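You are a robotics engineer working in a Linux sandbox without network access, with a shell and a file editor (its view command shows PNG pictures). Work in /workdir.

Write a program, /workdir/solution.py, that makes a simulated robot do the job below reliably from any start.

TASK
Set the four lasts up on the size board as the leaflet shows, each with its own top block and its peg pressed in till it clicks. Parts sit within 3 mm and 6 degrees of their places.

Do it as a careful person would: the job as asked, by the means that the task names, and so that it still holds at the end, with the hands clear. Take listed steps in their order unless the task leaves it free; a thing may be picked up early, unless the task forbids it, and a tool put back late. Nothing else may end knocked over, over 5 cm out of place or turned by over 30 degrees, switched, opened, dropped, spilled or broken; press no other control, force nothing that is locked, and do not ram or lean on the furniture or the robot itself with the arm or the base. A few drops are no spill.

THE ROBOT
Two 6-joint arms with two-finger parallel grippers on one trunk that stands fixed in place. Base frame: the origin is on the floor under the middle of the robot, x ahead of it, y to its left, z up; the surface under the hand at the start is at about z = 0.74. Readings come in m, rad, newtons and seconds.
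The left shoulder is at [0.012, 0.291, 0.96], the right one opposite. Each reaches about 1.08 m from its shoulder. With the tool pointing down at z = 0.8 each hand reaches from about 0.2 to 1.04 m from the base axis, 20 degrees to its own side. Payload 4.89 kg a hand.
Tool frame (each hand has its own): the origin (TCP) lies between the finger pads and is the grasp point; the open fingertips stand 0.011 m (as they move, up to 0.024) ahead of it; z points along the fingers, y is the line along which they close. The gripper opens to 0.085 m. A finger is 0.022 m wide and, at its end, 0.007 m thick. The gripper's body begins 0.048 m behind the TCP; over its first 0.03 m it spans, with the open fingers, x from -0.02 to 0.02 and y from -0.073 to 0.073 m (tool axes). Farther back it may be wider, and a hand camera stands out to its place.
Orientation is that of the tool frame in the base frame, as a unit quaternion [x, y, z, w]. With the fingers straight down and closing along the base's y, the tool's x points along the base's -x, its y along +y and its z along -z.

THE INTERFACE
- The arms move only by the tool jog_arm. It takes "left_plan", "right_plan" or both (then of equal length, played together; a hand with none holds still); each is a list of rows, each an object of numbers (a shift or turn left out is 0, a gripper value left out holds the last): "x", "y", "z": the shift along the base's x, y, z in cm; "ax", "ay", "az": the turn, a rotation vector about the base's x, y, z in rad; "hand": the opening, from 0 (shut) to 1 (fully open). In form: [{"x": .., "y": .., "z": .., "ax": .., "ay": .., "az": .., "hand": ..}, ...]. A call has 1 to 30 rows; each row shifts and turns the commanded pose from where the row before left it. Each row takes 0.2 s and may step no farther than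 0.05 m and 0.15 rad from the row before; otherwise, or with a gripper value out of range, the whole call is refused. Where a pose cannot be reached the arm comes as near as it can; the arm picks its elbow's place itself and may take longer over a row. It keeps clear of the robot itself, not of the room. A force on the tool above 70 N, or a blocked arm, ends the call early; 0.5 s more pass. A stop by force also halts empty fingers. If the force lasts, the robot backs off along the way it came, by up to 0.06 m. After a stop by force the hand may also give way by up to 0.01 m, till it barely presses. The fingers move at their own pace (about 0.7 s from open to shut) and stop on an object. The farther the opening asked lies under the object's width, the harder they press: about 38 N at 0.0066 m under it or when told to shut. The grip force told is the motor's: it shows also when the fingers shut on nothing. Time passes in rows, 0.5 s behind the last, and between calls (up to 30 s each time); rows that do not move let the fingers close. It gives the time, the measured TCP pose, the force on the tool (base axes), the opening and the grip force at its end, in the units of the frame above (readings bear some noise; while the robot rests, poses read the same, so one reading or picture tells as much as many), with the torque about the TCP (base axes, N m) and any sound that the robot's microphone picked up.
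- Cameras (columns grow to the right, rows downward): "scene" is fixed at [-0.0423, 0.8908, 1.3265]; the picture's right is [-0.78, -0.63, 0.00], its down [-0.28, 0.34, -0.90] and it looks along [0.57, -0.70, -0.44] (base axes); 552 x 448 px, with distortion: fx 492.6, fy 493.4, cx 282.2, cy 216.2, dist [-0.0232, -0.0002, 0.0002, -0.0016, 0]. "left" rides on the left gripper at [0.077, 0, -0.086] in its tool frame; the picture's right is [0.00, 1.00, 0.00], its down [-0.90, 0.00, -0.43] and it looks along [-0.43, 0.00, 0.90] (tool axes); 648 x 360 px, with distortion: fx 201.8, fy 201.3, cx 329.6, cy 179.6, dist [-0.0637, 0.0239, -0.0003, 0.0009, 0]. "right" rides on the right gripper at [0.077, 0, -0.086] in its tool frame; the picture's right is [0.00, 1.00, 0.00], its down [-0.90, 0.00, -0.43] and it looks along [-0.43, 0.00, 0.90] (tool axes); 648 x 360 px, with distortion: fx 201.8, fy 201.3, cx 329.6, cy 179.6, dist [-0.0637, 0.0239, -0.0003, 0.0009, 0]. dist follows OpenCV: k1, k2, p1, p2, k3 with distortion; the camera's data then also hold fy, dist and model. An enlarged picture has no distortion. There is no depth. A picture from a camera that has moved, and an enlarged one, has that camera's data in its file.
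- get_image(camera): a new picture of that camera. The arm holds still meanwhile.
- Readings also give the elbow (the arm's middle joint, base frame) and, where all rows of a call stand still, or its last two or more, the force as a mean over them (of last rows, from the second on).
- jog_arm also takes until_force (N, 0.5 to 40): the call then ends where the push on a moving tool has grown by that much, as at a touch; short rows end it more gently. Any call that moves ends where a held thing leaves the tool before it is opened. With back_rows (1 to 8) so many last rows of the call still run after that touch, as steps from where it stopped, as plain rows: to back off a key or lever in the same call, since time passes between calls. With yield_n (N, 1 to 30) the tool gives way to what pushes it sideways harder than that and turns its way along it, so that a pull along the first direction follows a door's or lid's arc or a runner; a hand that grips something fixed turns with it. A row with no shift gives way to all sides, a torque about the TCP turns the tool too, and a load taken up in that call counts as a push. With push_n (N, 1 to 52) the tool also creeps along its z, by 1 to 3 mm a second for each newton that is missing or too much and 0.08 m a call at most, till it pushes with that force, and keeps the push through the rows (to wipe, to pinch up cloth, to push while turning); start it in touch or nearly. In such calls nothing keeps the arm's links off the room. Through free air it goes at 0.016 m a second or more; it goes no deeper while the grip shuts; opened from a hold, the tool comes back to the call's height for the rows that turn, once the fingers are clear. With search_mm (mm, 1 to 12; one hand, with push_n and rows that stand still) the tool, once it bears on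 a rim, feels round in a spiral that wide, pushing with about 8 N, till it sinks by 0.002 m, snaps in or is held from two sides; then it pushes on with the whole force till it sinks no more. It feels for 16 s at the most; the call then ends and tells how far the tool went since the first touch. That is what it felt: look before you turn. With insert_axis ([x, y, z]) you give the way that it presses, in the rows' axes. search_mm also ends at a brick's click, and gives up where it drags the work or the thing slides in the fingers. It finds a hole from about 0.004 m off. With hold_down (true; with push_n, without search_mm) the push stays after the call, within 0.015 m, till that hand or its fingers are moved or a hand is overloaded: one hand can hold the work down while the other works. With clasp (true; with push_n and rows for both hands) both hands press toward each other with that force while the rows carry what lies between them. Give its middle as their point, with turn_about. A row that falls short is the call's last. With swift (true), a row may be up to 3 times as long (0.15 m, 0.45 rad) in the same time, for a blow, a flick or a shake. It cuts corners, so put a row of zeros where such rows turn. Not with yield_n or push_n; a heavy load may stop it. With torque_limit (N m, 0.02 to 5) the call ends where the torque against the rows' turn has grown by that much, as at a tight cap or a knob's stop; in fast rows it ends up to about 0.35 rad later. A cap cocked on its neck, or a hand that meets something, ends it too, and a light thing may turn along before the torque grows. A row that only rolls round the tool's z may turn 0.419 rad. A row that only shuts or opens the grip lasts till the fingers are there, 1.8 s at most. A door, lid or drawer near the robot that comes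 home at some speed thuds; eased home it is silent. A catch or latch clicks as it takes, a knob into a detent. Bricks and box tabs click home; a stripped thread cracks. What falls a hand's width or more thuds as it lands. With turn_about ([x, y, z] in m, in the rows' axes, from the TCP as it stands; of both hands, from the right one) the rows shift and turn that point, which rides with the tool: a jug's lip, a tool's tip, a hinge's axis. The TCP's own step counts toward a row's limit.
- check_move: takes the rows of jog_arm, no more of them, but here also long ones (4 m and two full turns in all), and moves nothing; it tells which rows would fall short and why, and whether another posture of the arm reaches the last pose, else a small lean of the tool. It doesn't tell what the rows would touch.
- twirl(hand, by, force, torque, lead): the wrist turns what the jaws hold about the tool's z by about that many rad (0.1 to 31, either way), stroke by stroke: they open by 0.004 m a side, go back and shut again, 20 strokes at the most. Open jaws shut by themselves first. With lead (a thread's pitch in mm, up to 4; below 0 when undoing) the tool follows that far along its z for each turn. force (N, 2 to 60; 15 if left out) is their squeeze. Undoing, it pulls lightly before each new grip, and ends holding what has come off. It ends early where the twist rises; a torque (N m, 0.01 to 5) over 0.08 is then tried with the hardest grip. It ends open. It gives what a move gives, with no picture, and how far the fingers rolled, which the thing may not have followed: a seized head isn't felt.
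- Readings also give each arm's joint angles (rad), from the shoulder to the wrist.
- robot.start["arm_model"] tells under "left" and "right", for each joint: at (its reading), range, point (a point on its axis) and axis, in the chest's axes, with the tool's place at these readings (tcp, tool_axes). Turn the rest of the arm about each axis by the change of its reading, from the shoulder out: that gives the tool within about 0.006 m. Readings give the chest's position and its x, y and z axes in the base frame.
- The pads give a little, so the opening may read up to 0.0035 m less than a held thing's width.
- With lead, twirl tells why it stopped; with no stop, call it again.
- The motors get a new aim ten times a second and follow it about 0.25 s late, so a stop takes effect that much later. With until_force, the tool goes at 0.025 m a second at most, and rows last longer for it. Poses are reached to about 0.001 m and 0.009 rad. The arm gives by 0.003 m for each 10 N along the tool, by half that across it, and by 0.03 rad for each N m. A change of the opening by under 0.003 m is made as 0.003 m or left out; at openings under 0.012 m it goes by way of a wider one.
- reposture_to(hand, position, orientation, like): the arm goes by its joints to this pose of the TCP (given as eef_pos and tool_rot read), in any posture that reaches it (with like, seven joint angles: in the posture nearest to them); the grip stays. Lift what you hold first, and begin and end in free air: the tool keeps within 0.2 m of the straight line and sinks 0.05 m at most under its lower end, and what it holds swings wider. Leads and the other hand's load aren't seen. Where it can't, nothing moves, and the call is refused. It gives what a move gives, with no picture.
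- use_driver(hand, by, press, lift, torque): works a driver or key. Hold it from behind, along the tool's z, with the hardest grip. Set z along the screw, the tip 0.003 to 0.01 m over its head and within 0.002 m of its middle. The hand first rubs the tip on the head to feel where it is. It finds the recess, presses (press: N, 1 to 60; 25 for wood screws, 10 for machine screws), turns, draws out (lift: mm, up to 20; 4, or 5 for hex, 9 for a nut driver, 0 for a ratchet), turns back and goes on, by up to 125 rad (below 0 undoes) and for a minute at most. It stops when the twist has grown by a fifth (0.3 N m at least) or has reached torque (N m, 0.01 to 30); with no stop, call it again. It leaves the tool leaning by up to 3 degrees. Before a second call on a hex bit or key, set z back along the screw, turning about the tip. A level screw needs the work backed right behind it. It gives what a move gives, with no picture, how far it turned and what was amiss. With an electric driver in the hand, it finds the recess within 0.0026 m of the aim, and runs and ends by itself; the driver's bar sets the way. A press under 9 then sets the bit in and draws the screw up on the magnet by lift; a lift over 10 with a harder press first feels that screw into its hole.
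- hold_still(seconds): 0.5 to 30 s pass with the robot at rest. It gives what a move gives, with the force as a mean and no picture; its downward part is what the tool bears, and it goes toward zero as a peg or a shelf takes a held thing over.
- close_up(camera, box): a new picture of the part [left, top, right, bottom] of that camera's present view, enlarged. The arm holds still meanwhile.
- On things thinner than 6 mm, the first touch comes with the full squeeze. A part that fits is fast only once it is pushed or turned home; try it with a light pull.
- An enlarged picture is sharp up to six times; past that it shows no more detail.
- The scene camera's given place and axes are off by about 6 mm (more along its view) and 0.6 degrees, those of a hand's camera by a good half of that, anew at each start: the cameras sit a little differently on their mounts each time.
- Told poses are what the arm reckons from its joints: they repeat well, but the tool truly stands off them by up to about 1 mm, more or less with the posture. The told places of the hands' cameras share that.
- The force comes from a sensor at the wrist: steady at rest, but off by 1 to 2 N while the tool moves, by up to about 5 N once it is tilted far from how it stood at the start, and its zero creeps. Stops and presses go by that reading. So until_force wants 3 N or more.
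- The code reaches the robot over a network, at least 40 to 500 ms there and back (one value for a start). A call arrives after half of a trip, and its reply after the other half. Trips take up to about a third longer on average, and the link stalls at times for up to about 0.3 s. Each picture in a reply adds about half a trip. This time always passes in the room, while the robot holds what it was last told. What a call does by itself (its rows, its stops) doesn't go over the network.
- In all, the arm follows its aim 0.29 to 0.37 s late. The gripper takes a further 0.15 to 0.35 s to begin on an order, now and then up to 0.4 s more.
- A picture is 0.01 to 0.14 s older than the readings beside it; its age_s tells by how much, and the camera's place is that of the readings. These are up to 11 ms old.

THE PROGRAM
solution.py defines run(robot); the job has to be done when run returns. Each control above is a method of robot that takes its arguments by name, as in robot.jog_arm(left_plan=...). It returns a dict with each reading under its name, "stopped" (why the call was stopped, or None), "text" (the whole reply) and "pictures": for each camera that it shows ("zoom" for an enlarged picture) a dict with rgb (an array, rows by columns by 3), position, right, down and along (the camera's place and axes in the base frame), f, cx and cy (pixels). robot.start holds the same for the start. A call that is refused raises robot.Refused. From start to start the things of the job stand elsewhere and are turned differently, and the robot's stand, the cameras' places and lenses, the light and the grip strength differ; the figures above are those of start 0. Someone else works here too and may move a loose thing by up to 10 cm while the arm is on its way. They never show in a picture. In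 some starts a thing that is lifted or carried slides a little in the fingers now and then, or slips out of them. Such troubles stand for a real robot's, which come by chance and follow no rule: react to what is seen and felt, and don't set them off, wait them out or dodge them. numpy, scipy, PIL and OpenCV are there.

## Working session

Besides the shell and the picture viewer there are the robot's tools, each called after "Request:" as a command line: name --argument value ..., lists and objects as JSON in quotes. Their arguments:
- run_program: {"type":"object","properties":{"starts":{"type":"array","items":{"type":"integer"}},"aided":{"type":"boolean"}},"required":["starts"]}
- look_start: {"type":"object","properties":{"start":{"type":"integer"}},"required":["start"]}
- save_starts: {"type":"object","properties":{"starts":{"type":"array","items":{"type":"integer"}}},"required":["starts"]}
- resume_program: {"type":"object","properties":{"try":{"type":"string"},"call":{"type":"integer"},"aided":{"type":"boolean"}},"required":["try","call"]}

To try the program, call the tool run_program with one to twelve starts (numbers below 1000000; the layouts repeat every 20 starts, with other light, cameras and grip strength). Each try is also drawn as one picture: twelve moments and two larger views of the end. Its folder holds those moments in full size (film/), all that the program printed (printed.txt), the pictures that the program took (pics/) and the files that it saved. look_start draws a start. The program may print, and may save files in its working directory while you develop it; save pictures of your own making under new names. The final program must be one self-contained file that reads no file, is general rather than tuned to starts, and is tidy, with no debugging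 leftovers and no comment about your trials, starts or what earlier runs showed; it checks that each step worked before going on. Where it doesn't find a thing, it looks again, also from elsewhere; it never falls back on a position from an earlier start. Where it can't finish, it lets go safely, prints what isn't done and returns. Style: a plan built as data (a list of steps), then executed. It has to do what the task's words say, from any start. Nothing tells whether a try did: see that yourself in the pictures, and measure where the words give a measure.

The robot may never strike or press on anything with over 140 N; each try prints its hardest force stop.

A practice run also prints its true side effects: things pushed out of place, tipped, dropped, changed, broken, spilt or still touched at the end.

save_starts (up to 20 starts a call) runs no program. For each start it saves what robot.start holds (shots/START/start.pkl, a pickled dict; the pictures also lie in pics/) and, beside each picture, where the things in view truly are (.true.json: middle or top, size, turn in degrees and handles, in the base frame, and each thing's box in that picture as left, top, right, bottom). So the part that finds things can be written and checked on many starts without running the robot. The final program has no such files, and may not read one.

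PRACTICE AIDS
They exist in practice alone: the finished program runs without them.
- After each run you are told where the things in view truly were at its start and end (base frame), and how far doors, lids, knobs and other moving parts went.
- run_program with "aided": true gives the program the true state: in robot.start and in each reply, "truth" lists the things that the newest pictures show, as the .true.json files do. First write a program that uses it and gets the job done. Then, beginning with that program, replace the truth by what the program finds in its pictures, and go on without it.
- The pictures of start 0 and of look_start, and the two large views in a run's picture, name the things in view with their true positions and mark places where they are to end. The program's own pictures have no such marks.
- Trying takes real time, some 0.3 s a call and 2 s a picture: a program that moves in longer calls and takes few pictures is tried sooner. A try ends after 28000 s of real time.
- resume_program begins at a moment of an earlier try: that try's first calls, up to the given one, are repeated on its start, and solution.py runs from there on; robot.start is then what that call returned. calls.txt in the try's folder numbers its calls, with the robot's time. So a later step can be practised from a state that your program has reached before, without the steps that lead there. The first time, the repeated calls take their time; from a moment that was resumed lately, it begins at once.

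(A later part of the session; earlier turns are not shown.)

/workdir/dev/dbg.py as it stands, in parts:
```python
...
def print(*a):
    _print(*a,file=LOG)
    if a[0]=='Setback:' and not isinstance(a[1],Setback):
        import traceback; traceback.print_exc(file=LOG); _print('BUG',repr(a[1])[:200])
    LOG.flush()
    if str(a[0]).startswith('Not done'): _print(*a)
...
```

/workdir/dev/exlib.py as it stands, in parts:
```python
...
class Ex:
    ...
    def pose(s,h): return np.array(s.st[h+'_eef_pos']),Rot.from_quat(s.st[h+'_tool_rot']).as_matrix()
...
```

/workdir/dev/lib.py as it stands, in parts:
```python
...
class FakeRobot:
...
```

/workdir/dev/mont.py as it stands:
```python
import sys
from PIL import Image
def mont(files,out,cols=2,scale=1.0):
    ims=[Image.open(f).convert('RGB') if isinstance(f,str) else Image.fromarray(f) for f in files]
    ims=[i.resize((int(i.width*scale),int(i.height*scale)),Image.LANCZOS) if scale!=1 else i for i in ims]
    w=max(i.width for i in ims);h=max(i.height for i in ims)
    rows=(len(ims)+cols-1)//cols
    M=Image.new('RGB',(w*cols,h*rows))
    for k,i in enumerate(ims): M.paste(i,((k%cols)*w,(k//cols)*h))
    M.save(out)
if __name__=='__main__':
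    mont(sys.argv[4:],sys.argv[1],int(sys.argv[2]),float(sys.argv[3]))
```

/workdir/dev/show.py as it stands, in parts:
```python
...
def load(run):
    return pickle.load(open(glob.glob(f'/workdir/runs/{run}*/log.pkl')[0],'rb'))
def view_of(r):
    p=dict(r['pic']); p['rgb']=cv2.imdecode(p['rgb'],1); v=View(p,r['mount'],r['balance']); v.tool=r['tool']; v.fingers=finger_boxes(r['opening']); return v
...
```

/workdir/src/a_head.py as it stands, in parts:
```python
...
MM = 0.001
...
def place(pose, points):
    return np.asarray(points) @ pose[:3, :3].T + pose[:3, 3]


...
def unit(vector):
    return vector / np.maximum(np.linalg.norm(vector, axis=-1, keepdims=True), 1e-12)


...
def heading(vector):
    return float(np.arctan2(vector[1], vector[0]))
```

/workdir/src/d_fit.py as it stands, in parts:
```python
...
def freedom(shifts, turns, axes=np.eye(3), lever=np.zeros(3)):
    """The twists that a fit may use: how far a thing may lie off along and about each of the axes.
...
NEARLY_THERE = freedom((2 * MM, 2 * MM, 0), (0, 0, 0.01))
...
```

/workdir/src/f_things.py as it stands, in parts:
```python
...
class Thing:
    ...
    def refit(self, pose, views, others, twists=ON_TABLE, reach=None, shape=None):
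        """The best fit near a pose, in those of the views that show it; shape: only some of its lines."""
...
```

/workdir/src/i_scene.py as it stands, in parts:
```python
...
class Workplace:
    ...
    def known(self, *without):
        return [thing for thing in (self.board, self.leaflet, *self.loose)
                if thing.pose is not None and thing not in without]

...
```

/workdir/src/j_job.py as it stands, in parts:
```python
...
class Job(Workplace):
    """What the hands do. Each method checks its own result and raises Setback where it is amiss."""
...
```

```bash
cd /workdir && cat src/i_scene.py; cat dev/dbg.py dev/show.py dev/story.py
```

```text
# ---------------------------------------------------------------- the workplace: getting about and finding things

BOARD_VIEWS = ((-2.3, 0.33, 0.25), (-0.8, 0.24, 0), (0.8, 0.33, 0.25), (2.3, 0.24, 0))    # roll, distance, lean
SURVEY = ((0.39, 0.3), (0.17, 0.14), (-0.05, 0.14))    # x in the board's frame, lean
PERCHES = (0, 0.013, 0.035, 0.075)    # heights of the table, the board, and the lasts' notches and necks
TOLERANCE = (3 * MM, np.radians(6))


def area(middle, depth, width):
    return np.r_[middle[:2], TABLE] + rectangle(-depth / 2, depth / 2, -width / 2, width / 2)


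class Workplace:
    """The arms, the things, and what is known of where they are."""

    def __init__(self, robot):
        self.arms = [Arm(robot, side) for side in HANDS]
        self.board = Thing("board", board_shape(), "wood")
        self.leaflet = Thing("leaflet", leaflet_shape(), "paper")
        self.holders = [Thing("peg holder", holder_shape(), "wood") for _ in HANDS]
        self.lasts = [Last(colour, self.board) for colour in COLOURS]
        self.blocks = [Block(last.colour, last) for last in self.lasts]
        self.pegs = [Peg(block.colour, block) for block in self.blocks]
        self.parts = self.lasts + self.blocks + self.pegs
        self.loose = self.lasts + self.holders + self.blocks + self.pegs
        self.stock_taken = False

    def known(self, *without):
        return [thing for thing in (self.board, self.leaflet, *self.loose)
                if thing.pose is not None and thing not in without]

    def relief(self, *without):
        return Relief(self.board, self.known(*without))

    def nearer_arm(self, point):
        return self.arms[int(point[1] < 0)]

    # getting about

    def park(self, arm):
        goal = frame((0.33, 0.55 * arm.outward, 1.08), DOWN)
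        if self.board.pose is None:
            arm.go(goal)
        elif np.linalg.norm(difference(arm.pose, goal)) > 0.03:
            self.follow_route(arm, goal)

    def make_way_for(self, arm):
        self.park(self.arms[arm is self.arms[0]])

    def follow_route(self, arm, goal, opening=None):
        """Up, over the things and down to the goal; the fingers take the opening on the way."""
        route = best_route(arm, goal, max(arm.opening, opening or 0), self.board, self.relief(arm.load))
        if opening is not None and abs(opening - arm.opening) > 2 * MM:
            arm.go(route[0])
            arm.open_to(opening)
        arm.go(route[0], *route, route[-1], goal)

    def travel(self, arm, goal, opening=None):
        self.make_way_for(arm)
        self.follow_route(arm, goal, opening)

    def look_from_afar(self, arm, target, distance, bearing, lean, points):
        """A picture of the points from a viewpoint, or from as near to it as the arm and the things allow."""
        viewpoint, relief = arm.viewpoint(target, distance, bearing, lean), self.relief()
        for radius in np.arange(0, 0.4, 0.015):
            for pose in (shifted(viewpoint, offset) for offset in circle(0 * Z, radius)):
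                if arm.reaches(pose) and relief.room(arm.body(pose, FULL_OPENING)) >= 3:
                    self.travel(arm, pose, FULL_OPENING)
                    return arm.picture(points)
        raise Setback(f"the {arm.side} hand has no place to look from")

    def look_round(self, point, size, rolls):
        """Pictures of a place from several sides."""
        arm = self.nearer_arm(point)
        aim, facing = np.r_[point[:2], TABLE], heading(arm.wrist(point, -Z)[1])
        return [self.look_from_afar(arm, aim, 0.25 + size / 4, facing + roll, 0.2, area(aim, size, size))
                for roll in rolls]

    def survey(self, arm, skew=0.0):
        """Pictures of the arm's side of the table."""
        aims = [(place(self.board.pose, (x, 0.38 * arm.outward, 0)), lean) for x, lean in SURVEY]
        return [self.look_from_afar(arm, aim, 0.43, skew * arm.outward, lean, area(aim, 0.34, 0.6))
                for aim, lean in aims]

    # finding things

    def find_board(self, arm):
        """Finds the board, and from views of it how the arm's camera sits on its mount."""
        self.make_way_for(arm)
        for offset in (0 * X, -0.1 * X, 0.06 * X, 0.2 * Y, -0.2 * Y):
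            aim = np.array([0.62, 0, TABLE]) + offset
            arm.go(arm.viewpoint(aim, 0.46, 0, 0.14))
            view = arm.picture(area(aim, 0.7, 1.2))
            arm.balance = view.balance = colour_balance(view)
            found = self.board.search([view], (), [frame(TABLE * Z)], lambda pose: True)
            if found.score > 0.25:
                self.board.pose = found.pose
                facing = heading(arm.wrist(self.board.centre, -Z)[1])
                views = [self.look_from_afar(arm, self.board.centre, distance, facing + roll, lean, self.board.points)
                         for roll, distance, lean in BOARD_VIEWS]
                found, mount = calibrate(self.board.shape, found.pose, views)
                if found.score > 0.8:
                    self.board.pose, self.board.fitted, arm.mount = found.pose, True, mount
                    return
        raise Setback("the board is not to be seen")

    def find_leaflet(self, arm):
        for offset in (0, 0.15, -0.15):
            aim = place(self.board.pose, (0.42, offset, 0.1))
            if self.find(self.leaflet, [self.look_from_afar(arm, aim, 0.5, 0, 0.9, area(aim, 0.6, 1.2))]):
                return
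        raise Setback("the leaflet is not to be seen")

    def find(self, thing, views, fallen=False, decoys=()):
        """Searches the views for a thing, and tells whether it was there. One that has fallen may lie any way."""
        def allowed(pose):
            middle = place(pose, thing.shape.centre)
            local = place(inverse(self.board.pose), middle)[:2]
            return (np.all((TABLE_LOW < local) & (local < TABLE_HIGH))
                    and all(math.dist(spot, middle) > thing.shape.radius / 2 for spot in taken))

        def propped(pose):
            return allowed(pose) and relief.under(place(pose, thing.shape.skin))[2].max() > TABLE + MM

        others, relief = self.known(thing), self.relief(thing) if fallen else None
        taken = [twin.centre for twin in others if twin.name == thing.name] + list(decoys)
        ways = [(thing.rests, (0,), allowed, ON_TABLE), (thing.falls, (0,), allowed, ON_TABLE),
                (thing.rests[:1] + thing.falls, (BOARD_SIZE[2],), propped, ON_TABLE),
                (thing.rests[:1] + thing.falls + thing.leanings, PERCHES, propped, ANY_WAY)]
        found = Fit()
        for rests, levels, possible, twists in ways if fallen else ways[:1]:
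            if found.score < 0.78 or found.seen < 1.1:
                rests = [shifted(rest, (TABLE + level) * Z) for level in levels for rest in rests]
                other = thing.search(views, others, rests, possible, twists, fallen)
                margin, least_seen = (1.08, 0) if twists is ON_TABLE else (1.14, 1.1)
                if other.worth > margin * found.worth and other.seen > least_seen:
                    found = other
        if found.score > FAIR:
            thing.pose = found.pose
        return found.score > FAIR

    def review(self, views):
        """Checks that the loose things which the views show are where they are believed to be."""
        for thing in self.loose:
            if thing.pose is not None and not thing.fitted:
                found = thing.refit(thing.pose, views, self.known(thing), reach=4 * MM)
                if found.seen > 0.8 and found.score < 0.4:
                    self.find(thing, views)

    def seated(self, part, views):
        """Tells whether the views show a part in its place, and notes its pose if they do."""
        base, others = part.base, self.known(part, part.base)
        if not base.fitted:
            return False
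        cover = Thing(part.name, part.shape, part.paint)
        cover.pose = base.pose @ part.seat
        sighted = base.refit(base.pose, views, others + [cover], NEARLY_THERE, 3.5 * MM, base.seated_shape)
        best, leeway = part.LIKENESS, np.maximum(part.LEEWAY, TOLERANCE) if part.fitted else part.LEEWAY
        for pose in part.places():
            seat = (sighted.pose if sighted.score > FAIR else base.pose) @ pose
            whole = [view for view in views if view.shows(view.project(place(seat, part.shape.points))).mean() > 0.8]
            found = part.refit(seat, whole, others + [base], part.PLAY, 3.5 * MM, part.seated_shape)
            centre = place(seat, part.shape.centre)
            shift, twist = place(found.pose, part.shape.centre) - centre, difference(seat, found.pose)[3:]
            if found.score > best and np.all(np.less([np.linalg.norm(shift), np.linalg.norm(twist[:2])], leeway)):
                best, part.fitted = found.score, True
                part.pose = shifted(turned(seat, twist[2] * Z, centre), shift * (1, 1, 0))
        return best > part.LIKENESS

    def locate(self, part):
        """Finds a part whose place isn't known: about where it was last seen, then all over the table.
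        What the wide views suggest is checked from close by."""
        def searches():
            if part.last_seen is not None:
                yield self.look_round(part.last_seen, 0.4, (-0.9, 0.9))
                yield self.look_round(part.last_seen, 0.6, (2.2, 0, -2.2))
            for skew in (0, -0.9):
                yield self.survey(self.arms[0], skew) + self.survey(self.arms[1], skew)
                yield self.look_round(self.board.centre, 0.6, (1.6 + skew, -1.6 + skew))

        def confirmed():
            spot = part.centre
            part.lose(part.last_seen)
            close = self.look_round(spot, 2 * part.shape.radius + 0.12, (-0.9, 0.9))
            found = self.seated(part, close) or self.find(part, close, True, decoys)
            decoys.append(spot)
            return found

        decoys = []
        for views in searches():
            if self.seated(part, views) and confirmed():
                return
            while len(decoys) < 8 and self.find(part, views, True, decoys):
                if confirmed():
                    return self.review(views)
        raise Setback(f"the {part.name} is not to be found")

    def take_stock(self):
        """Calibrates the cameras and finds everything."""
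        views = []
        for arm in self.arms:
            self.find_board(arm)
            if self.leaflet.pose is None:
                self.find_leaflet(arm)
            views += self.survey(arm)
        for thing in self.loose:
            self.find(thing, views)
        self.stock_taken = True
        for part in self.parts:
            if part.pose is None:
                self.locate(part)


import pickle,time,sys
np.set_printoptions(suppress=True,precision=2,linewidth=200)
REC=[]; QUIET=[0]; LOG=open('dbg.txt','w'); _print=print; LAST={}
def print(*a):
    _print(*a,file=LOG)
    if a[0]=='Setback:' and not isinstance(a[1],Setback):
        import traceback; traceback.print_exc(file=LOG); _print('BUG',repr(a[1])[:200])
    LOG.flush()
    if str(a[0]).startswith('Not done'): _print(*a)
class Proxy:
    def __init__(s,r): s._r=r
    def __getattr__(s,k):
        v=getattr(s._r,k)
        if k in('close_up','jog_arm','hold_still'):
            def f(*a,**kw):
                r=v(*a,**kw); LAST['n']=LAST.get('n',0)+1; LAST['t']=r.get('t',LAST.get('t'))
                if k=='close_up': LAST['truth']=r.get('truth')
                if 'push_n' in kw: print('  push',kw['push_n'],[round(r[h+'_eef_pos'][2]*1000,1) for h in HANDS if h+'_plan' in kw])
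                return r
            return f
        return v
def d6(a,b):
    d=difference(a,b); return np.r_[d[:3]*1000,np.degrees(d[3:])].round(1)
def s6(a,b): return ' '.join('%g'%(x+0) for x in d6(a,b))
_pic=Arm.picture
_vi=View.__init__
def vi(self,picture,*a): _vi(self,picture,*a); self.raw=picture['rgb']; self.n=None
View.__init__=vi
def picture(self,points):
    before=self.pose
    v=_pic(self,points); v.n=len(REC); REC.append(dict(side=self.side,pic=dict(rgb=cv2.imencode('.png',np.uint8(v.raw))[1],position=v.told[:3,3],right=v.told[:3,0],down=v.told[:3,1],along=v.told[:3,2],f=v.f,cx=v.middle[0],cy=v.middle[1]),tool=v.tool,opening=self.opening,mount=self.mount,balance=self.balance,hold=self.hold,load=self.load and self.load.name,poses=[t.pose for t in [JOB.board,JOB.leaflet]+JOB.loose],fitted=[t.fitted for t in [JOB.board,JOB.leaflet]+JOB.loose],truth=LAST.get('truth'),fits=[],track=d6(before,self.pose),call=LAST['n'])); return v
Arm.picture=picture
_re=Thing.refit
def refit(self,pose,views,others,twists=ON_TABLE,reach=None,shape=None):
    f=_re(self,pose,views,others,twists,reach,shape); who=sys._getframe(1).f_code.co_name
    if who in('confirm','take_aim'):
        REC[views[0].n]['fits'].append((who,self.name,pose,f.pose)); print('  #%d %s %s %.2f %.2f'%(views[0].n,who,self.name.split()[-1],f.score,f.seen),s6(pose,f.pose))
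    if who in('refit','seated','<genexpr>'): QUIET.append((f,pose,self))
    return f
Thing.refit=refit
_mh=Job.measure_hold
def mh(self,arm,*a):
    h=arm.hold; del QUIET[:]
    view,shown=_mh(self,arm,*a)
    c=frame(place(inverse(h),(0,0,0.013))); REC[view.n]['fits'].append(('hold',arm.load.name,arm.pose@h,arm.pose@arm.hold))
    print('  #%d hold %.2f/%.2f'%(view.n,QUIET[0][0].score,max(q[0].score for q in QUIET)),s6(h@c,arm.hold@c),'open %.1f'%(arm.opening*1000),'' if shown else 'UNSEEN')
    return view,shown
Job.measure_hold=mh
_se=Workplace.seated
def se(self,part,views):
    del QUIET[:]; r=_se(self,part,views)
    own=[q for q in QUIET if q[2] is part]
    if own:
        f,seat,_=max(own,key=lambda q:q[0].score); c=frame(part.shape.centre)
        if f.seen>0:
            print('  #%d seated %s %s base %.2f own %.2f'%(views[0].n,part.name,r or 'NO',QUIET[0][0].score,f.score),s6(seat@c,f.pose@c))
            for v in views: REC[v.n]['fits'].append(('seated',part.name,seat,f.pose))
    return r
Workplace.seated=se
_feel=Arm.feel
def feel(self,off,*a,**k):
    p=self.pose; t=_feel(self,off,*a,**k); who=sys._getframe(1).f_code.co_name if off[2]<-0.002 else 'back'
    if who!='pick_up' or t: print('  feel',who,t,'left %.1f'%((off-self.pose[:3,3]+p[:3,3])@unit(off)*1000-2*(who=='put_in')),self.force)
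    return t
Arm.feel=feel
_bd=Arm.bear_down
def bd(self,f):
    _bd(self,f); print('  push %.1f %.0f'%(self.pose[2,3]*1000,self.force[2]))
Arm.bear_down=bd
_note=Arm.note
def note(self,reply):
    _note(self,reply)
    for line in reply['text'].splitlines():
        if 'heard' in line: print('  SOUND',line[:100],repr(reply.get('heard')))
    if reply['stopped'] and 'as much as was asked' not in reply['stopped']: print('  STOP',reply['stopped'][:90],self.pose[:3,3],'t',reply['t'])
Arm.note=note
_pu=Job.pick_up
def pu(self,part,pick):
    g=pick.grip; print('==',part.name,pick.arm.side,'cost %.1f tilt %d cam %s w %.0f'%(pick.cost,np.degrees(angle_between((part.pose@g.onto)[:3,2],-Z)),'t' if g.held[0,0]>0 else 'h',g.width*1000),part.centre.round(3),'t',LAST['t'],'call',LAST['n'])
    return _pu(self,part,pick)
Job.pick_up=pu
_find=Workplace.find
def find(self,thing,views,fallen=False,decoys=()):
    r=_find(self,thing,views,fallen,decoys)
    if fallen or not r or sys._getframe(1).f_code.co_name=='review':
        print('  find',thing.name,r,[v.n for v in views],(thing.centre.round(3).tolist(),'up',thing.pose[2,:3]) if r else '')
        if r:
            for v in views: REC[v.n]['fits'].append(('find',thing.name,thing.pose,thing.pose))
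    return r
Workplace.find=find
_wi=Workplace.__init__
def wi(self,robot):
    global JOB; JOB=self; _wi(self,robot)
Workplace.__init__=wi
_run=run
def run(robot):
    try: _run(Proxy(robot))
    finally: pickle.dump(REC,open('log.pkl','wb'))
import sys
sys.path.insert(0,'/workdir/dev')
from lib import *
class RT:
    pass
SH={}
def shape_of(name):
    if name not in SH:
        c=name.split()[0]
        SH[name]=board_shape() if name=='board' else leaflet_shape() if name=='leaflet' else holder_shape() if 'holder' in name else last_shape(c) if 'last' in name else block_shape(c) if 'block' in name else peg_shape(c)
    return SH[name]
NAMES=['board','leaflet']+[c+' last' for c in COLOURS]+['peg holder']*2+[c+' top block' for c in COLOURS]+[c+' peg' for c in COLOURS]
def load(run):
    return pickle.load(open(glob.glob(f'/workdir/runs/{run}*/log.pkl')[0],'rb'))
def view_of(r):
    p=dict(r['pic']); p['rgb']=cv2.imdecode(p['rgb'],1); v=View(p,r['mount'],r['balance']); v.tool=r['tool']; v.fingers=finger_boxes(r['opening']); return v
def things_of(r,without=()):
    out=[]
    for n,p in zip(NAMES,r['poses']):
        if p is not None and n not in without:
            t=Thing(n,shape_of(n),None); t.pose=p; out.append(t)
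    return out
if __name__=='__main__':
    L=load(sys.argv[1]); ims=[]; plain='plain' in sys.argv
    for a in sys.argv[2:]:
        if not a.isdigit(): continue
        r=L[int(a)]; v=view_of(r)
        im=draw(v,[] if plain else [(shape_of(n),q) for _,n,p,q in r['fits']])
        cv2.putText(im,a,(5,20),0,0.7,(255,255,255),2); ims.append(im)
    mont(ims,'/workdir/pics/a.png',2 if len(ims)<=6 else 3,1.0 if len(ims)<=6 else 0.75)
import sys,glob,re
for d in sorted(sum((glob.glob(f'/workdir/runs/{a}*') for a in sys.argv[1:]),[])):
    print('#####',d.split('/')[-1]); parts=[]; 
    for l in open(d+'/dbg.txt'):
        l=l.rstrip().replace('top block','block'); w=l.split(); s=None
        if l.startswith('=='):
            if not parts or parts[-1][0]!=w[1:3]: parts.append([w[1:3],[],False])
            s='[%s c%s t%s %s w%s @%s]'%(w[3][0],w[5],w[7],w[9],w[11],w[-1])
        elif not parts: parts.append([['start'],[l[:80]],True]); continue
        elif w[0]=='DROP': s='DROP'
        elif w[0]=='STOP': s='SLIP' if 'left the tool' in l else 'STOP(%s)'%l[30:90]
        elif w[0]=='find':
            m=re.match(r'\s*find (.*) (True|False) \[(\d+).*?\]( \(\[(.*?)\], .up., array\(\[(.*?)\]\)\))?',l)
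            s='%s#%s'%('' if m[1].split()==parts[-1][0] else m[1],m[3])+('(%s up %s)'%(' '.join('%.2f'%float(x) if i<2 else x.strip() for i,x in enumerate(m[5].split(','))),' '.join('%g'%(round(float(x),1)+0) for x in m[6].split(','))) if m[4] else ':no')
        elif w[0]=='Setback:' and 'forced' not in l and 'left the tool' not in l: s='!'+l[9:75]
        elif w[0]=='feel' and w[1]=='put_down': s='down%.0f'%float(w[4])+('' if w[2]=='True' else 'F')
        elif w[0]=='feel' and w[1]=='put_in' and float(w[4])>(15 if parts[-1][0][-1]=='peg' else 5.2): s='miss%.0f'%float(w[4])
        elif w[0]=='feel' and w[1]=='pick_up': s='touch%.0f'%float(w[4])
        elif 'UNSEEN' in l: s='unseen'+w[0]
        elif len(w)>2 and w[1]=='hold' and (max(abs(float(x)) for x in w[3:6])>3 or max(abs(float(x)) for x in w[6:9])>5): s='slid%s(%s)'%(w[0],' '.join(w[3:9]))
        elif len(w)>2 and w[1]=='seated' and 'NO' in w and float(w[w.index('own')+1])>0.45: s='unseated%s(%s)'%(w[0],' '.join(w[2:4]+w[w.index('own')+1:]))
        if s:
            parts[-1][1].append(s); parts[-1][2]|=not l.startswith('==')
    for n,ev,odd in parts:
        if odd: print(' '.join(n)+':',*ev)
```

```bash
cd /workdir && for s in 86 88 89; do echo "## $s"; awk '/^== .* peg/{p=1} p' runs/025_start$s/dbg.txt | grep -E "^==|take_aim|put_in|hold|seated" | cut -c1-110 | head -48; done
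```

```text
## 86
== white peg left cost 0.0 tilt 0 cam t w 16 [0.7  0.42 0.8 ] t 697.9 call 308
  #88 hold 0.94/0.94 -0.3 0 -0.3 0 0.6 0 open 15.7 
  #89 seated white peg NO base 0.78 own 0.45 0.1 -0.5 -0.7 1 0.7 0
== white peg right cost 0.3 tilt 19 cam t w 16 [ 0.37 -0.19  0.75] t 759.2 call 331
  #94 hold 0.93/0.93 -0.2 -0.1 -0.1 -0.1 0 -0.8 open 16.0 
  #95 hold 0.93/0.93 0.1 0.1 0 0 -0.4 0.2 open 16.0 
  #95 take_aim block 0.81 0.36 -0.9 -1.7 0 0 0 0
  #96 hold 0.95/0.95 0.1 0 0 0 -0.4 -0.1 open 16.0 
  #96 take_aim block 0.00 0.00 0 0 0 0 0 0
  #97 seated white top block True base 0.83 own 0.95 0.3 0 0 0 0 0.2
  #99 seated white top block True base 0.84 own 0.94 0.1 0.2 0 0 0 0.2
  #101 seated white peg NO base 0.92 own 0.49 -1.6 0 -0.2 0.6 -4.9 0
== white peg right cost 2.1 tilt 40 cam h w 16 [ 0.71 -0.31  0.75] t 848.4 call 368
  #106 hold 0.96/0.96 0.3 -0.1 -0.2 -0.2 0.3 1.1 open 15.7 
  #107 seated white peg NO base 0.91 own 0.42 0.6 -2.1 -1.9 0 0 0
  #111 seated white last True base 0.95 own 0.81 0.9 0 -0.1 -0.4 0 -0.5
  #111 seated white top block True base 0.82 own 0.95 0.1 0 0 0 0 -0.5
== white peg right cost 13.4 tilt 30 cam h w 15 [ 0.6  -0.39  0.75] t 901.1 call 391
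  #113 hold 0.95/0.95 0.2 0 -0.2 1.5 0.1 0.4 open 14.7 
== white peg right cost 4.0 tilt 39 cam h w 16 [ 0.51 -0.41  0.75] t 956.9 call 414
  #119 hold 0.96/0.96 0.7 0.1 0.4 -0.2 0.3 1.3 open 15.7 
  #120 hold 0.93/0.93 0.2 -0.1 -0.2 0.1 0.5 -0.3 open 15.7 
  #120 take_aim block 0.92 1.00 -1.2 0.4 0 0 0 0
  #121 hold 0.91/0.91 0 0 -0.1 0 0.2 -0.1 open 15.7 
  #121 take_aim block 0.92 1.00 -0.8 0.4 0 0 0 0
  feel put_in True left 3.3 [ 1.4  0.7 -2.8]
  #122 seated white peg True base 0.43 own 0.87 -0.5 0.5 -0.3 -0.2 -0.2 0
== blue peg right cost 0.0 tilt 0 cam t w 16 [ 0.64 -0.44  0.79] t 1013.1 call 444
  #124 hold 0.96/0.96 -0.7 -0.2 -0.5 0.1 0.6 0 open 16.0 
  #125 hold 0.84/0.84 0.1 0 0.1 -0.3 0 0.1 open 16.0 
  #125 take_aim block 0.92 1.00 0.7 -0.9 0 0 0 0
  #126 hold 0.84/0.84 0.1 0 0.1 -0.1 -0.1 0.1 open 16.0 
  #126 take_aim block 0.90 0.78 0.8 -0.6 0 0 0 0
  feel put_in True left 3.2 [ 0.8  0.9 -1.8]
  #127 seated blue peg True base 0.46 own 0.78 0.1 -0.9 -10.5 -0.2 -0.8 0
== yellow peg right cost 0.7 tilt 40 cam h w 16 [ 0.61 -0.36  0.75] t 1071.4 call 475
== yellow peg right cost 2.6 tilt 40 cam h w 16 [ 0.59 -0.43  0.75] t 1108.3 call 490
  #134 hold 0.96/0.96 -0.3 -0.1 -0.2 0.3 0.4 -0.7 open 16.0 
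  #135 hold 0.93/0.93 0.2 -0.2 0.3 -0.1 0.4 0.3 open 16.0 
  #135 take_aim block 0.92 1.00 -0.3 -1.3 0 0 0 0
  #136 hold 0.92/0.92 -0.1 0 0 0 0.3 -0.1 open 16.0 
  #136 take_aim block 0.92 1.00 -0.3 -1.2 0 0 0 0
  feel put_in True left 5.5 [ 0.   0.9 -1.4]
  #137 seated yellow peg True base 0.91 own 0.86 -0.5 0.3 -2.3 -0.1 -0.5 0
== red peg left cost 9.5 tilt 6 cam t w 15 [0.77 0.1  0.75] t 1173.2 call 522
  #139 hold 0.96/0.96 0.8 0 0.2 -1.1 0.2 -0.2 open 14.7 
  #140 seated red peg NO base 0.93 own 0.24 1 -0.4 -0.2 0.6 1.5 0
== red peg left cost 2.1 tilt 40 cam h w 16 [0.78 0.22 0.75] t 1230.8 call 546
## 88
== white peg left cost 0.2 tilt 14 cam t w 16 [0.74 0.42 0.8 ] t 673.0 call 314
  #90 hold 0.86/0.86 -0.4 0.1 -0.5 -0.2 0.6 0.1 open 16.1 
  #95 seated red last True base 0.97 own 0.92 -0.9 0.2 0.8 -0.1 0.5 -0.7
  #95 seated red top block True base 0.88 own 0.94 0.1 -0.7 0 0 0 -0.2
== white peg left cost 1.4 tilt 39 cam h w 16 [0.58 0.26 0.75] t 719.1 call 337
== white peg left cost 2.8 tilt 39 cam h w 16 [0.58 0.27 0.75] t 761.7 call 356
  #102 hold 0.96/0.96 -0.1 0 -0.4 0 0.3 -0.2 open 16.1 
  #103 hold 0.94/0.94 0.2 -0.1 -0.4 0 0.4 0.2 open 16.1 
  #103 take_aim block 0.92 1.00 1.5 -2.1 0 0 0 0
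  #104 hold 0.96/0.96 0.1 0.1 -0.2 0 0.1 -0.1 open 16.1 
  #104 take_aim block 0.92 1.00 1.6 -2.5 0 0 0 0.1
  feel put_in True left 29.0 [-0.9  0.2  2.3]
  #105 hold 0.95/0.95 0.1 -0.1 -0.2 0 0 0.1 open 16.1 
  #105 take_aim block 0.92 1.00 1.4 -2 0 0 0 0
  #106 hold 0.95/0.95 0.1 0 -0.1 0 0 0 open 16.1 
  #106 take_aim block 0.92 1.00 1.4 -2.5 0 0 0 0.1
  feel put_in True left 29.1 [-1.  -0.3  2.3]
  #107 hold 0.96/0.96 0 0.1 -0.1 0 -0.1 0 open 16.1 
  #107 take_aim block 0.92 1.00 1.5 -2.2 0 0 0 0
  #108 hold 0.95/0.95 0 0.1 -0.1 0 0 -0.2 open 16.1 
  #108 take_aim block 0.92 1.00 1.6 -2.5 0 0 0 0.1
  feel put_in True left 29.1 [-1.  -0.1  2.3]
  #109 hold 0.95/0.95 0.1 -0.1 -0.1 0 0.1 0.1 open 16.1 
  #109 take_aim block 0.92 1.00 1.5 -2.2 0 0 0 0
  #110 hold 0.96/0.96 0 -0.1 0 0 -0.1 0.1 open 16.1 
  #110 take_aim block 0.92 1.00 1.5 -2.8 0 0 0 0.1
  feel put_in True left 29.2 [-1.5  0.   2.4]
  #111 hold 0.91/0.91 0 -0.1 0 0 0 0.2 open 16.1 
  #111 take_aim block 0.92 1.00 1.3 -2.2 0 0 0 0
  #112 hold 0.96/0.96 0 0.1 0 0 0 -0.1 open 16.1 
  #112 take_aim block 0.92 1.00 1.5 -2.5 0 0 0 0.1
  feel put_in True left 29.2 [-1.2  0.2  1.8]
  #113 hold 0.94/0.94 0 0 0 0 0 -0.1 open 16.1 
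  #113 take_aim block 0.92 1.00 1.6 -2.1 0 0 0 0
  #114 hold 0.96/0.96 0 -0.1 0 0 0 0 open 16.1 
  #114 take_aim block 0.92 1.00 1.7 -2.6 0 0 0 0.1
  feel put_in True left 29.4 [-1.2 -0.2  2. ]
  #115 seated white peg NO base 0.86 own 0.32 0.3 -0.5 3.8 0.7 0.3 0
  #117 seated white peg NO base 0.66 own 0.36 0.3 -0.9 1.5 1 0.3 0
== white peg right cost 2.3 tilt 19 cam t w 16 [ 0.47 -0.11  0.75] t 873.0 call 421
  #120 hold 0.93/0.93 -0.3 0 -0.2 0 -0.7 0.1 open 16.1 
  #121 hold 0.94/0.94 0 0 0.2 0 0 0.1 open 16.1 
  #121 take_aim block 0.92 1.00 0 -1.7 0 0 0 0
  #122 hold 0.94/0.94 -0.1 0 0.1 0 -0.1 -0.1 open 16.1 
  #122 take_aim block 0.89 0.69 0.4 -1.6 0 0 0 0
  feel put_in False left -2.0 [ 0.8 -1.4 -2.5]
  #123 seated white peg True base 0.00 own 0.93 0.4 0.6 5.8 -0.3 -0.2 0
== blue peg right cost 0.0 tilt 0 cam t w 16 [ 0.69 -0.44  0.79] t 930.3 call 449
## 89
== white peg left cost 0.2 tilt 14 cam t w 16 [0.8  0.47 0.8 ] t 575.3 call 241
  #69 hold 0.95/0.95 -0.2 0.1 -0.3 0.4 0.9 -0.4 open 16.0 
  #70 seated white peg NO base 0.52 own 0.41 0.2 0.6 -3.3 -1.9 0.6 0
  #72 seated white peg NO base 0.00 own 0.43 -0.8 3.8 -4.9 -0.7 -0.2 0
== white peg right cost 0.9 tilt 40 cam h w 16 [ 0.57 -0.    0.75] t 639.8 call 265
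  #75 hold 0.96/0.96 0 0.1 0.1 -0.1 0.4 0.3 open 16.0 
  #76 hold 0.93/0.93 -0.1 -0.1 -0.5 0.2 -0.1 -0.5 open 16.0 
  #76 take_aim block 0.92 1.00 -0.4 0 0 0 0 0
  #77 hold 0.96/0.96 0.1 -0.1 -0.2 0 0 0.1 open 16.0 
  #77 take_aim block 0.92 1.00 -0.5 0.3 0 0 0 0
  feel put_in False left 0.4 [-0.9 -1.   3.4]
  #78 seated white peg True base 0.00 own 0.83 -0.1 0.3 -1.8 0 -0.2 0
== blue peg right cost 0.0 tilt 0 cam t w 16 [ 0.74 -0.39  0.79] t 707.5 call 297
  #80 hold 0.96/0.96 -0.3 0 -0.2 0.9 0.3 0 open 15.6 
  #81 hold 0.87/0.87 0.1 0 0.1 0.2 0 0.1 open 15.6 
  #81 take_aim block 0.92 1.00 -0.3 0.6 0 0 0 0
  #82 hold 0.84/0.84 0 0.1 0 0 0 0.1 open 15.6 
  #82 take_aim block 0.88 0.81 -0.3 0.8 0 0 0 0
  feel put_in True left 5.3 [ 0.3  0.9 -0.8]
  #83 seated blue peg True base 0.92 own 0.95 -0.5 -0.5 -0.8 -0.4 -0.3 0
== yellow peg right cost 0.7 tilt 39 cam h w 16 [ 0.59 -0.3   0.75] t 767.7 call 328
  #85 hold 0.96/0.96 0.2 -0.2 -0.1 0.1 0.1 -0.1 open 15.6 
  #86 hold 0.86/0.86 0.4 0 0 0 0.7 0.3 open 15.6 
  #86 take_aim block 0.92 1.00 0.3 -0.7 0 0 0 0
  #87 hold 0.89/0.89 -0.1 0.1 -0.2 0 0.4 0 open 15.6 
  #87 take_aim block 0.92 1.00 0.3 -0.6 0 0 0 0
  feel put_in False left -0.4 [0.4 0.2 3. ]
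  #88 seated yellow peg True base 0.91 own 0.89 -0.1 0.2 -0.8 0 -0.2 0
== red peg left cost 1.7 tilt 19 cam h w 16 [0.84 0.48 0.75] t 831.5 call 358
  #90 hold 0.96/0.96 0.1 -0.3 0.2 0.1 -0.1 0 open 15.6 
  #91 hold 0.85/0.85 0.4 0.2 0.1 0.1 0.2 -0.1 open 15.6 
  #91 take_aim block 0.91 1.00 1.9 0.1 0 0 0 0
  #92 hold 0.85/0.85 -0.1 0.1 0 0.1 0 0 open 15.6 
  #92 take_aim block 0.91 1.00 2.4 0.3 0 0 0 0
  feel put_in True left 8.0 [ 2.1  3.8 -4. ]
  #93 seated red peg True base 0.00 own 0.92 1.3 0.6 5.1 -0.2 0.5 0
  #94 seated white last True base 0.98 own 0.81 0.4 -0.1 0.2 -0.4 0.4 0
  #94 seated white top block True base 0.81 own 0.88 -0.3 0.1 0 0 0 -0.3
  #94 seated white peg True base 0.84 own 0.87 0.4 0 -9 0.1 0 0
  #95 seated blue last True base 0.96 own 0.81 -0.3 0.2 -0.1 -0.5 0.3 -0.1
  #95 seated blue top block True base 0.79 own 0.86 -0.1 0.5 0 0 0 -1
  #95 seated blue peg True base 0.82 own 0.74 1 0 -4.2 -0.5 0 0
  #96 seated yellow last True base 0.93 own 0.86 -0.6 -0.1 -0.2 0.3 0.3 0
  #96 seated yellow top block True base 0.82 own 0.83 0.6 0.1 0 0 0 0.3
  #96 seated yellow peg True base 0.85 own 0.68 1.5 -0.6 -3.9 0 0.3 0
  #97 seated red last True base 0.93 own 0.86 0 -0.5 0.4 0.3 2.1 -0.1
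  #97 seated red top block NO base 0.76 own 0.76 3.1 -0.8 0 0 0 0.2
  #98 seated red top block True base 0.67 own 0.96 1.2 -0.5 0 0 0 -0.3
```

```bash
cd /workdir && cat dev/lib.py dev/state.py; python3 - <<'E'
import sys
sys.path.insert(0,'dev')
from show import *
L=load('025_start89'); print(L[92]['truth'][:3] if L[92]['truth'] else None)
E
```

```text
import glob,sys,pickle,time
sys.path.insert(0,'/workdir/dev')
from mont import mont
for _f in sorted(glob.glob('/workdir/src/*.py')): exec(compile(open(_f).read(),_f,'exec'))
np.set_printoptions(suppress=True,linewidth=200,precision=4)
def draw(view,items,gain=None,im=None):
    if im is None:
        im=view.rgb; im=np.clip(im*(gain or 110/np.median(im.max(2))*0.9),0,255).astype(np.uint8)
    for shape,pose in items:
        e=match_edges(view,shape,pose,1.5*MM)
        for p in view.outline(shape,pose,max(3*e.pixel,shape.radius/28))[1]: cv2.circle(im,(int(p[0]*8),int(p[1]*8)),6,(255,0,255),-1,cv2.LINE_AA,3)
        for p,q in zip(view.project(e.points),e.misses):
            cv2.circle(im,(int(p[0]*8),int(p[1]*8)),8,(255,0,255) if np.isnan(q) else (255,255,0) if abs(q)<max(0.7*MM,1.2*e.pixel) else (255,0,0),-1,cv2.LINE_AA,3)
    return im
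import json
def start_views(s,cams=('left','right')):
    d=pickle.load(open(f'/workdir/shots/{s}/start.pkl','rb')); out=[]
    for h in cams:
        p=dict(d['pictures'][h]); K=np.array([[p['f'],0,p['cx']],[0,p['fy'],p['cy']],[0,0,1]]); K2=np.array([[p['f']*.96,0,p['cx']],[0,p['f']*.96,p['cy']],[0,0,1]])
        p['rgb']=cv2.undistort(p['rgb'],K,np.array(p['dist']),None,K2); p['f']*=.96
        v=View(p)
        if h!='scene': v.tool=frame(d[h+'_eef_pos'],Rotation.from_quat(d[h+'_tool_rot']).as_matrix()); v.fingers=finger_boxes(0.085)
        out.append(v)
    return out
def truth(s):
    T={}
    for c in ['scene','left','right']:
        for t in json.load(open(f'/workdir/shots/{s%20}/pics/000_{c}.true.json'))['things']: T[tname(t)]=t
    return T
def tname(t):
    n=t['name']
    if 'peg' in n: return {60:'red',63:'yellow',66:'blue',69:'white'}[round(t['size'][2]*1000)]+' peg'
    if 'leaflet' in n: return 'leaflet'
    return n.split('-')[0]+(' last' if 'toed' in n else ' block')
class FakeRobot:
    def __init__(s,n): s.start=pickle.load(open(f'/workdir/shots/{n%20}/start.pkl','rb'))
def load_survey(path):
    L=pickle.load(open(path,'rb')); out={}
    for h in HANDS:
        R=[l for l in L if l['side']==h]; bal=colour_balance(View(R[0]['pic']))
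        for l in R:
            v=l['v']=View(l['pic'],np.eye(4),bal); v.tool=l['tool']; v.fingers=finger_boxes(l['opening']); v.tag=l['tag']; v.side=h
        out[h]=[l['v'] for l in R]
    return out
def board_seed(v,B):
    px=v.patches('wood')[0]; (cx,cy),size,ang=cv2.minAreaRect(np.float32(v.on_plane(px,TABLE+BOARD_SIZE[2])[:,:2])); fits=[]
    for k in range(4):
        R=turn(Z*(np.radians(ang)+k*np.pi/2)); fits.append(fit(B,frame(np.r_[cx,cy,TABLE]-R[:,0]*BOARD_SIZE[0]/2,R),[v],reaches=(20,12,8,5,3)))
    return max(fits,key=lambda f:f.score)
def board_seed(v,B):
    G=sorted(guesses(v,B,'wood',frame(TABLE*Z)),key=lambda g:-g[0])[:4]
    return max([fit(B,p,[v],reaches=(25,15,10,6,4,3)) for _,p in G],key=lambda f:f.score)
class Th:
    def __init__(s,name,shape,paint,rests): s.name,s.shape,s.paint,s.rests,s.pose=name,shape,paint,rests,None
def all_things():
    up=frame(TABLE*Z); T=[Th('leaflet',leaflet_shape(),'paper',[up])]
    T+=[Th(c+' last',last_shape(c),c,[up]) for c in COLOURS]
    T+=[Th('holder',holder_shape(),'wood',[up]) for _ in 'ab']
    T+=[Th(c+' block',block_shape(c),c,[frame((TABLE-SCALE[c]*SEAT)*Z)]) for c in COLOURS]
    for c in COLOURS:
        L=shaft_length(c); sh=peg_shape(c); R=turn(Y*(np.pi/2-np.arctan2(HEAD_RADIUS-SHAFT_RADIUS,L-3.5*MM)))
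        T.append(Th(c+' peg',sh,c,[frame((TABLE+HOLDER_FLOOR+L)*Z),frame((TABLE-(sh.points@R.T)[:,2].min())*Z,R)]))
    return T
def true_err(t,pose,tr):
    P=t.shape.points; mid=place(pose,(P.min(0)+P.max(0))/2); d=np.linalg.norm(mid-tr['centre'])*1000
    if 'peg' in t.name: return d,0
    return d,np.degrees(wrap(heading(pose[:3,0])-np.radians(tr['yaw']+(90 if t.name=='leaflet' else 0))))
def survey_set(n):
    D=pickle.load(open('/workdir/dev/prep.pkl','rb'))[n]; S=load_survey('/workdir/'+D['path'])
    for h in HANDS:
        for v in S[h]: v.pose=v.told@D['M'][h]
    return S,[v for h in HANDS for v in S[h] if v.tag in('survey','leaflet')],D['P']

def block_shape(c): return block_shapes(c)[0]
import sys
sys.path.insert(0,'/workdir/dev')
from show import *
def job_at(run,k,start):
    L=load(run); r=L[k]; R=FakeRobot(start); job=Job(R)
    for t,p,f in zip([job.board,job.leaflet]+job.loose,r['poses'],r['fitted']): t.pose,t.fitted=p,f
    for arm in job.arms:
        if arm.side==r['side']: arm.pose=r['tool']; arm.opening=r['opening']; arm.mount=r['mount']
        else: arm.pose=frame((0.33, 0.55 * arm.outward, 1.08), DOWN)
    return job,L
[{'name': 'red-toed last', 'centre': [0.725, 0.171, 0.78], 'size': [0.15, 0.059, 0.06], 'yaw': 0.0, 'tilt': 0, 'foot_top_z': [0.75, 0.81]}, {'name': 'red-striped top block', 'centre': [0.72, 0.172, 0.792], 'size': [0.048, 0.042, 0.035], 'yaw': 0.0, 'tilt': 0, 'foot_top_z': [0.775, 0.81]}, {'name': 'yellow-toed last', 'centre': [0.731, 0.087, 0.783], 'size': [0.163, 0.064, 0.065], 'yaw': 1.0, 'tilt': 0, 'foot_top_z': [0.75, 0.815]}]
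```

```bash
cd /workdir && cat > dev/aimtest.py <<'E'
import sys
sys.path.insert(0,'/workdir/dev')
from state import *
kind=sys.argv[1]
job=Job(FakeRobot(0)); allt=[job.board,job.leaflet]+job.loose
for d in sorted(sum((glob.glob(f'/workdir/runs/{a}*') for a in sys.argv[2:]),[])):
    L=load(d.split('/')[-1]); prev=-5
    for k,r in enumerate(L):
        f=[x for x in r['fits'] if x[0]=='take_aim']
        if not f or kind not in r['load']: continue
        if k!=prev+1: prev=k; continue
        for t,p,ft in zip(allt,r['poses'],r['fitted']): t.pose,t.fitted=p,ft
        part=[p for p in job.parts if p.name==r['load']][0]; base=part.base; v=view_of(r)
        part.pose=[x for x in r['fits'] if x[0]=='hold'][0][3]
        spot=place(base.pose@part.seat,0*Z); ray=unit(spot-v.eye)
        out=[]
        for tw in (NEARLY_THERE,freedom((1.5*MM,1.5*MM,1*MM),(0,0,0.01))):
            g=base.refit(base.pose,[v],job.known(base),tw,4*MM,part.target)
            out.append(((place(g.pose@part.seat,0*Z)-spot)*1000).round(1))
        h=unit(ray[:2])
        print(d[-11:],k,r['load'][:8].ljust(8),r['side'][0],'elev %2.0f az %4.0f'%(np.degrees(np.arcsin(-ray[2])),np.degrees(heading(ray))),'along %5.1f %5.1f'%(out[0][:2]@h,out[1][:2]@h),'side %5.1f'%(out[1][:2]@(-h[1],h[0])),'z %5.1f'%out[1][2],'%.2f'%g.score)
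E
python3 dev/aimtest.py peg 025 | sort -k7 -n | cut -c1-100
```

```text
025_start89 92 red peg  l elev 17 az    5 along   2.4   0.5 side   0.1 z   0.6 0.91
025_start80 84 yellow p r elev 24 az   72 along  -0.3   0.4 side   0.1 z  -0.3 0.92
025_start80 89 red peg  l elev 24 az    6 along   0.9   0.6 side   0.1 z   0.1 0.92
025_start84 113 yellow p r elev 24 az   70 along  -3.6  -0.7 side   0.8 z  -1.3 0.92
025_start88 132 yellow p r elev 24 az   72 along  -1.6  -0.1 side   0.3 z  -0.6 0.92
025_start83 102 yellow p r elev 30 az   90 along  -1.2  -0.3 side   0.8 z  -0.5 0.92
025_start84 118 red peg  l elev 30 az    6 along   1.3   0.6 side   0.3 z   0.4 0.92
025_start86 136 yellow p r elev 30 az   90 along  -1.2  -0.2 side   0.3 z  -0.6 0.92
025_start86 147 red peg  l elev 30 az    6 along   1.3   0.6 side   0.0 z   0.4 0.92
025_start88 137 red peg  l elev 30 az    5 along   2.7   1.6 side   1.0 z   0.6 0.92
025_start81 86 red peg  l elev 31 az    6 along   1.5   1.2 side   0.5 z   0.2 0.92
025_start82 76 yellow p r elev 31 az   93 along  -1.0  -0.2 side   0.3 z  -0.5 0.92
025_start82 87 red peg  l elev 31 az    7 along   1.3   0.8 side   0.5 z   0.3 0.92
025_start83 114 red peg  l elev 31 az    7 along   0.9   0.6 side   0.4 z   0.2 0.92
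025_start83 92 white pe r elev 31 az   -9 along  -1.4  -0.5 side   0.4 z  -0.6 0.92
025_start87 95 yellow p r elev 31 az   94 along  -0.9   0.2 side  -0.0 z  -0.6 0.92
025_start81 75 yellow p r elev 32 az   -9 along  -1.9  -0.6 side   0.7 z  -0.8 0.92
025_start84 108 blue peg r elev 32 az   92 along  -2.1  -0.6 side   0.3 z  -0.9 0.92
025_start86 121 white pe r elev 32 az  -10 along  -0.9  -0.3 side   0.3 z  -0.4 0.92
025_start88 104 white pe l elev 32 az  -90 along   2.6   1.5 side   1.6 z   0.7 0.92
025_start88 106 white pe l elev 32 az  -90 along   2.5   1.5 side   1.4 z   0.6 0.92
025_start88 108 white pe l elev 32 az  -90 along   2.6   1.5 side   1.6 z   0.6 0.92
025_start88 110 white pe l elev 32 az  -89 along   2.8   1.5 side   1.5 z   0.8 0.92
025_start88 112 white pe l elev 32 az  -90 along   2.5   1.5 side   1.5 z   0.6 0.92
025_start88 114 white pe l elev 32 az  -90 along   2.6   1.6 side   1.7 z   0.6 0.92
025_start89 87 yellow p r elev 32 az   92 along  -0.7   0.2 side  -0.3 z  -0.5 0.92
025_start89 77 white pe r elev 33 az   -9 along  -0.5   0.2 side   0.2 z  -0.5 0.92
025_start83 97 blue peg r elev 64 az   -1 along  -0.6  -0.5 side  -0.2 z  -0.2 0.91
025_start81 65 white pe l elev 65 az   -4 along   1.6   1.5 side   0.1 z   0.1 0.87
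025_start81 70 blue peg r elev 65 az   20 along  -0.4  -0.3 side   0.3 z  -0.2 0.90
025_start82 71 blue peg r elev 65 az   21 along   0.1   0.1 side  -0.8 z  -0.0 0.87
025_start84 96 white pe l elev 65 az -162 along  -1.3  -1.2 side   0.4 z  -0.3 0.91
025_start86 126 blue peg r elev 65 az   17 along   0.6   0.6 side  -0.8 z   0.0 0.90
025_start88 127 blue peg r elev 65 az   21 along  -0.6  -0.6 side  -1.2 z  -0.2 0.90
025_start89 82 blue peg r elev 65 az -120 along  -0.5  -0.4 side  -0.7 z  -0.3 0.88
025_start80 74 white pe l elev 66 az   -2 along   0.2   0.3 side  -0.4 z  -0.0 0.87
025_start80 79 blue peg r elev 66 az   -1 along   0.6   0.6 side   0.3 z   0.1 0.91
025_start82 66 white pe l elev 66 az   -0 along  -0.4  -0.3 side   0.3 z  -0.1 0.88
025_start85 73 white pe l elev 66 az   -1 along   0.5   0.5 side   0.2 z   0.1 0.90
025_start87 90 blue peg r elev 66 az   21 along   0.4   0.5 side   0.0 z  -0.2 0.87
025_start87 85 white pe l elev 67 az  179 along   0.5   0.5 side  -0.9 z   0.0 0.90
025_start86 96 white pe r elev 69 az   75 along   0.0   0.0 side   0.0 z   0.0 0.00
025_start88 122 white pe r elev 69 az   92 along  -1.6  -1.5 side  -0.4 z  -0.2 0.89
025_start87 100 red peg  l elev 76 az -151 along   0.6   0.5 side  -0.2 z   0.2 0.89
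```

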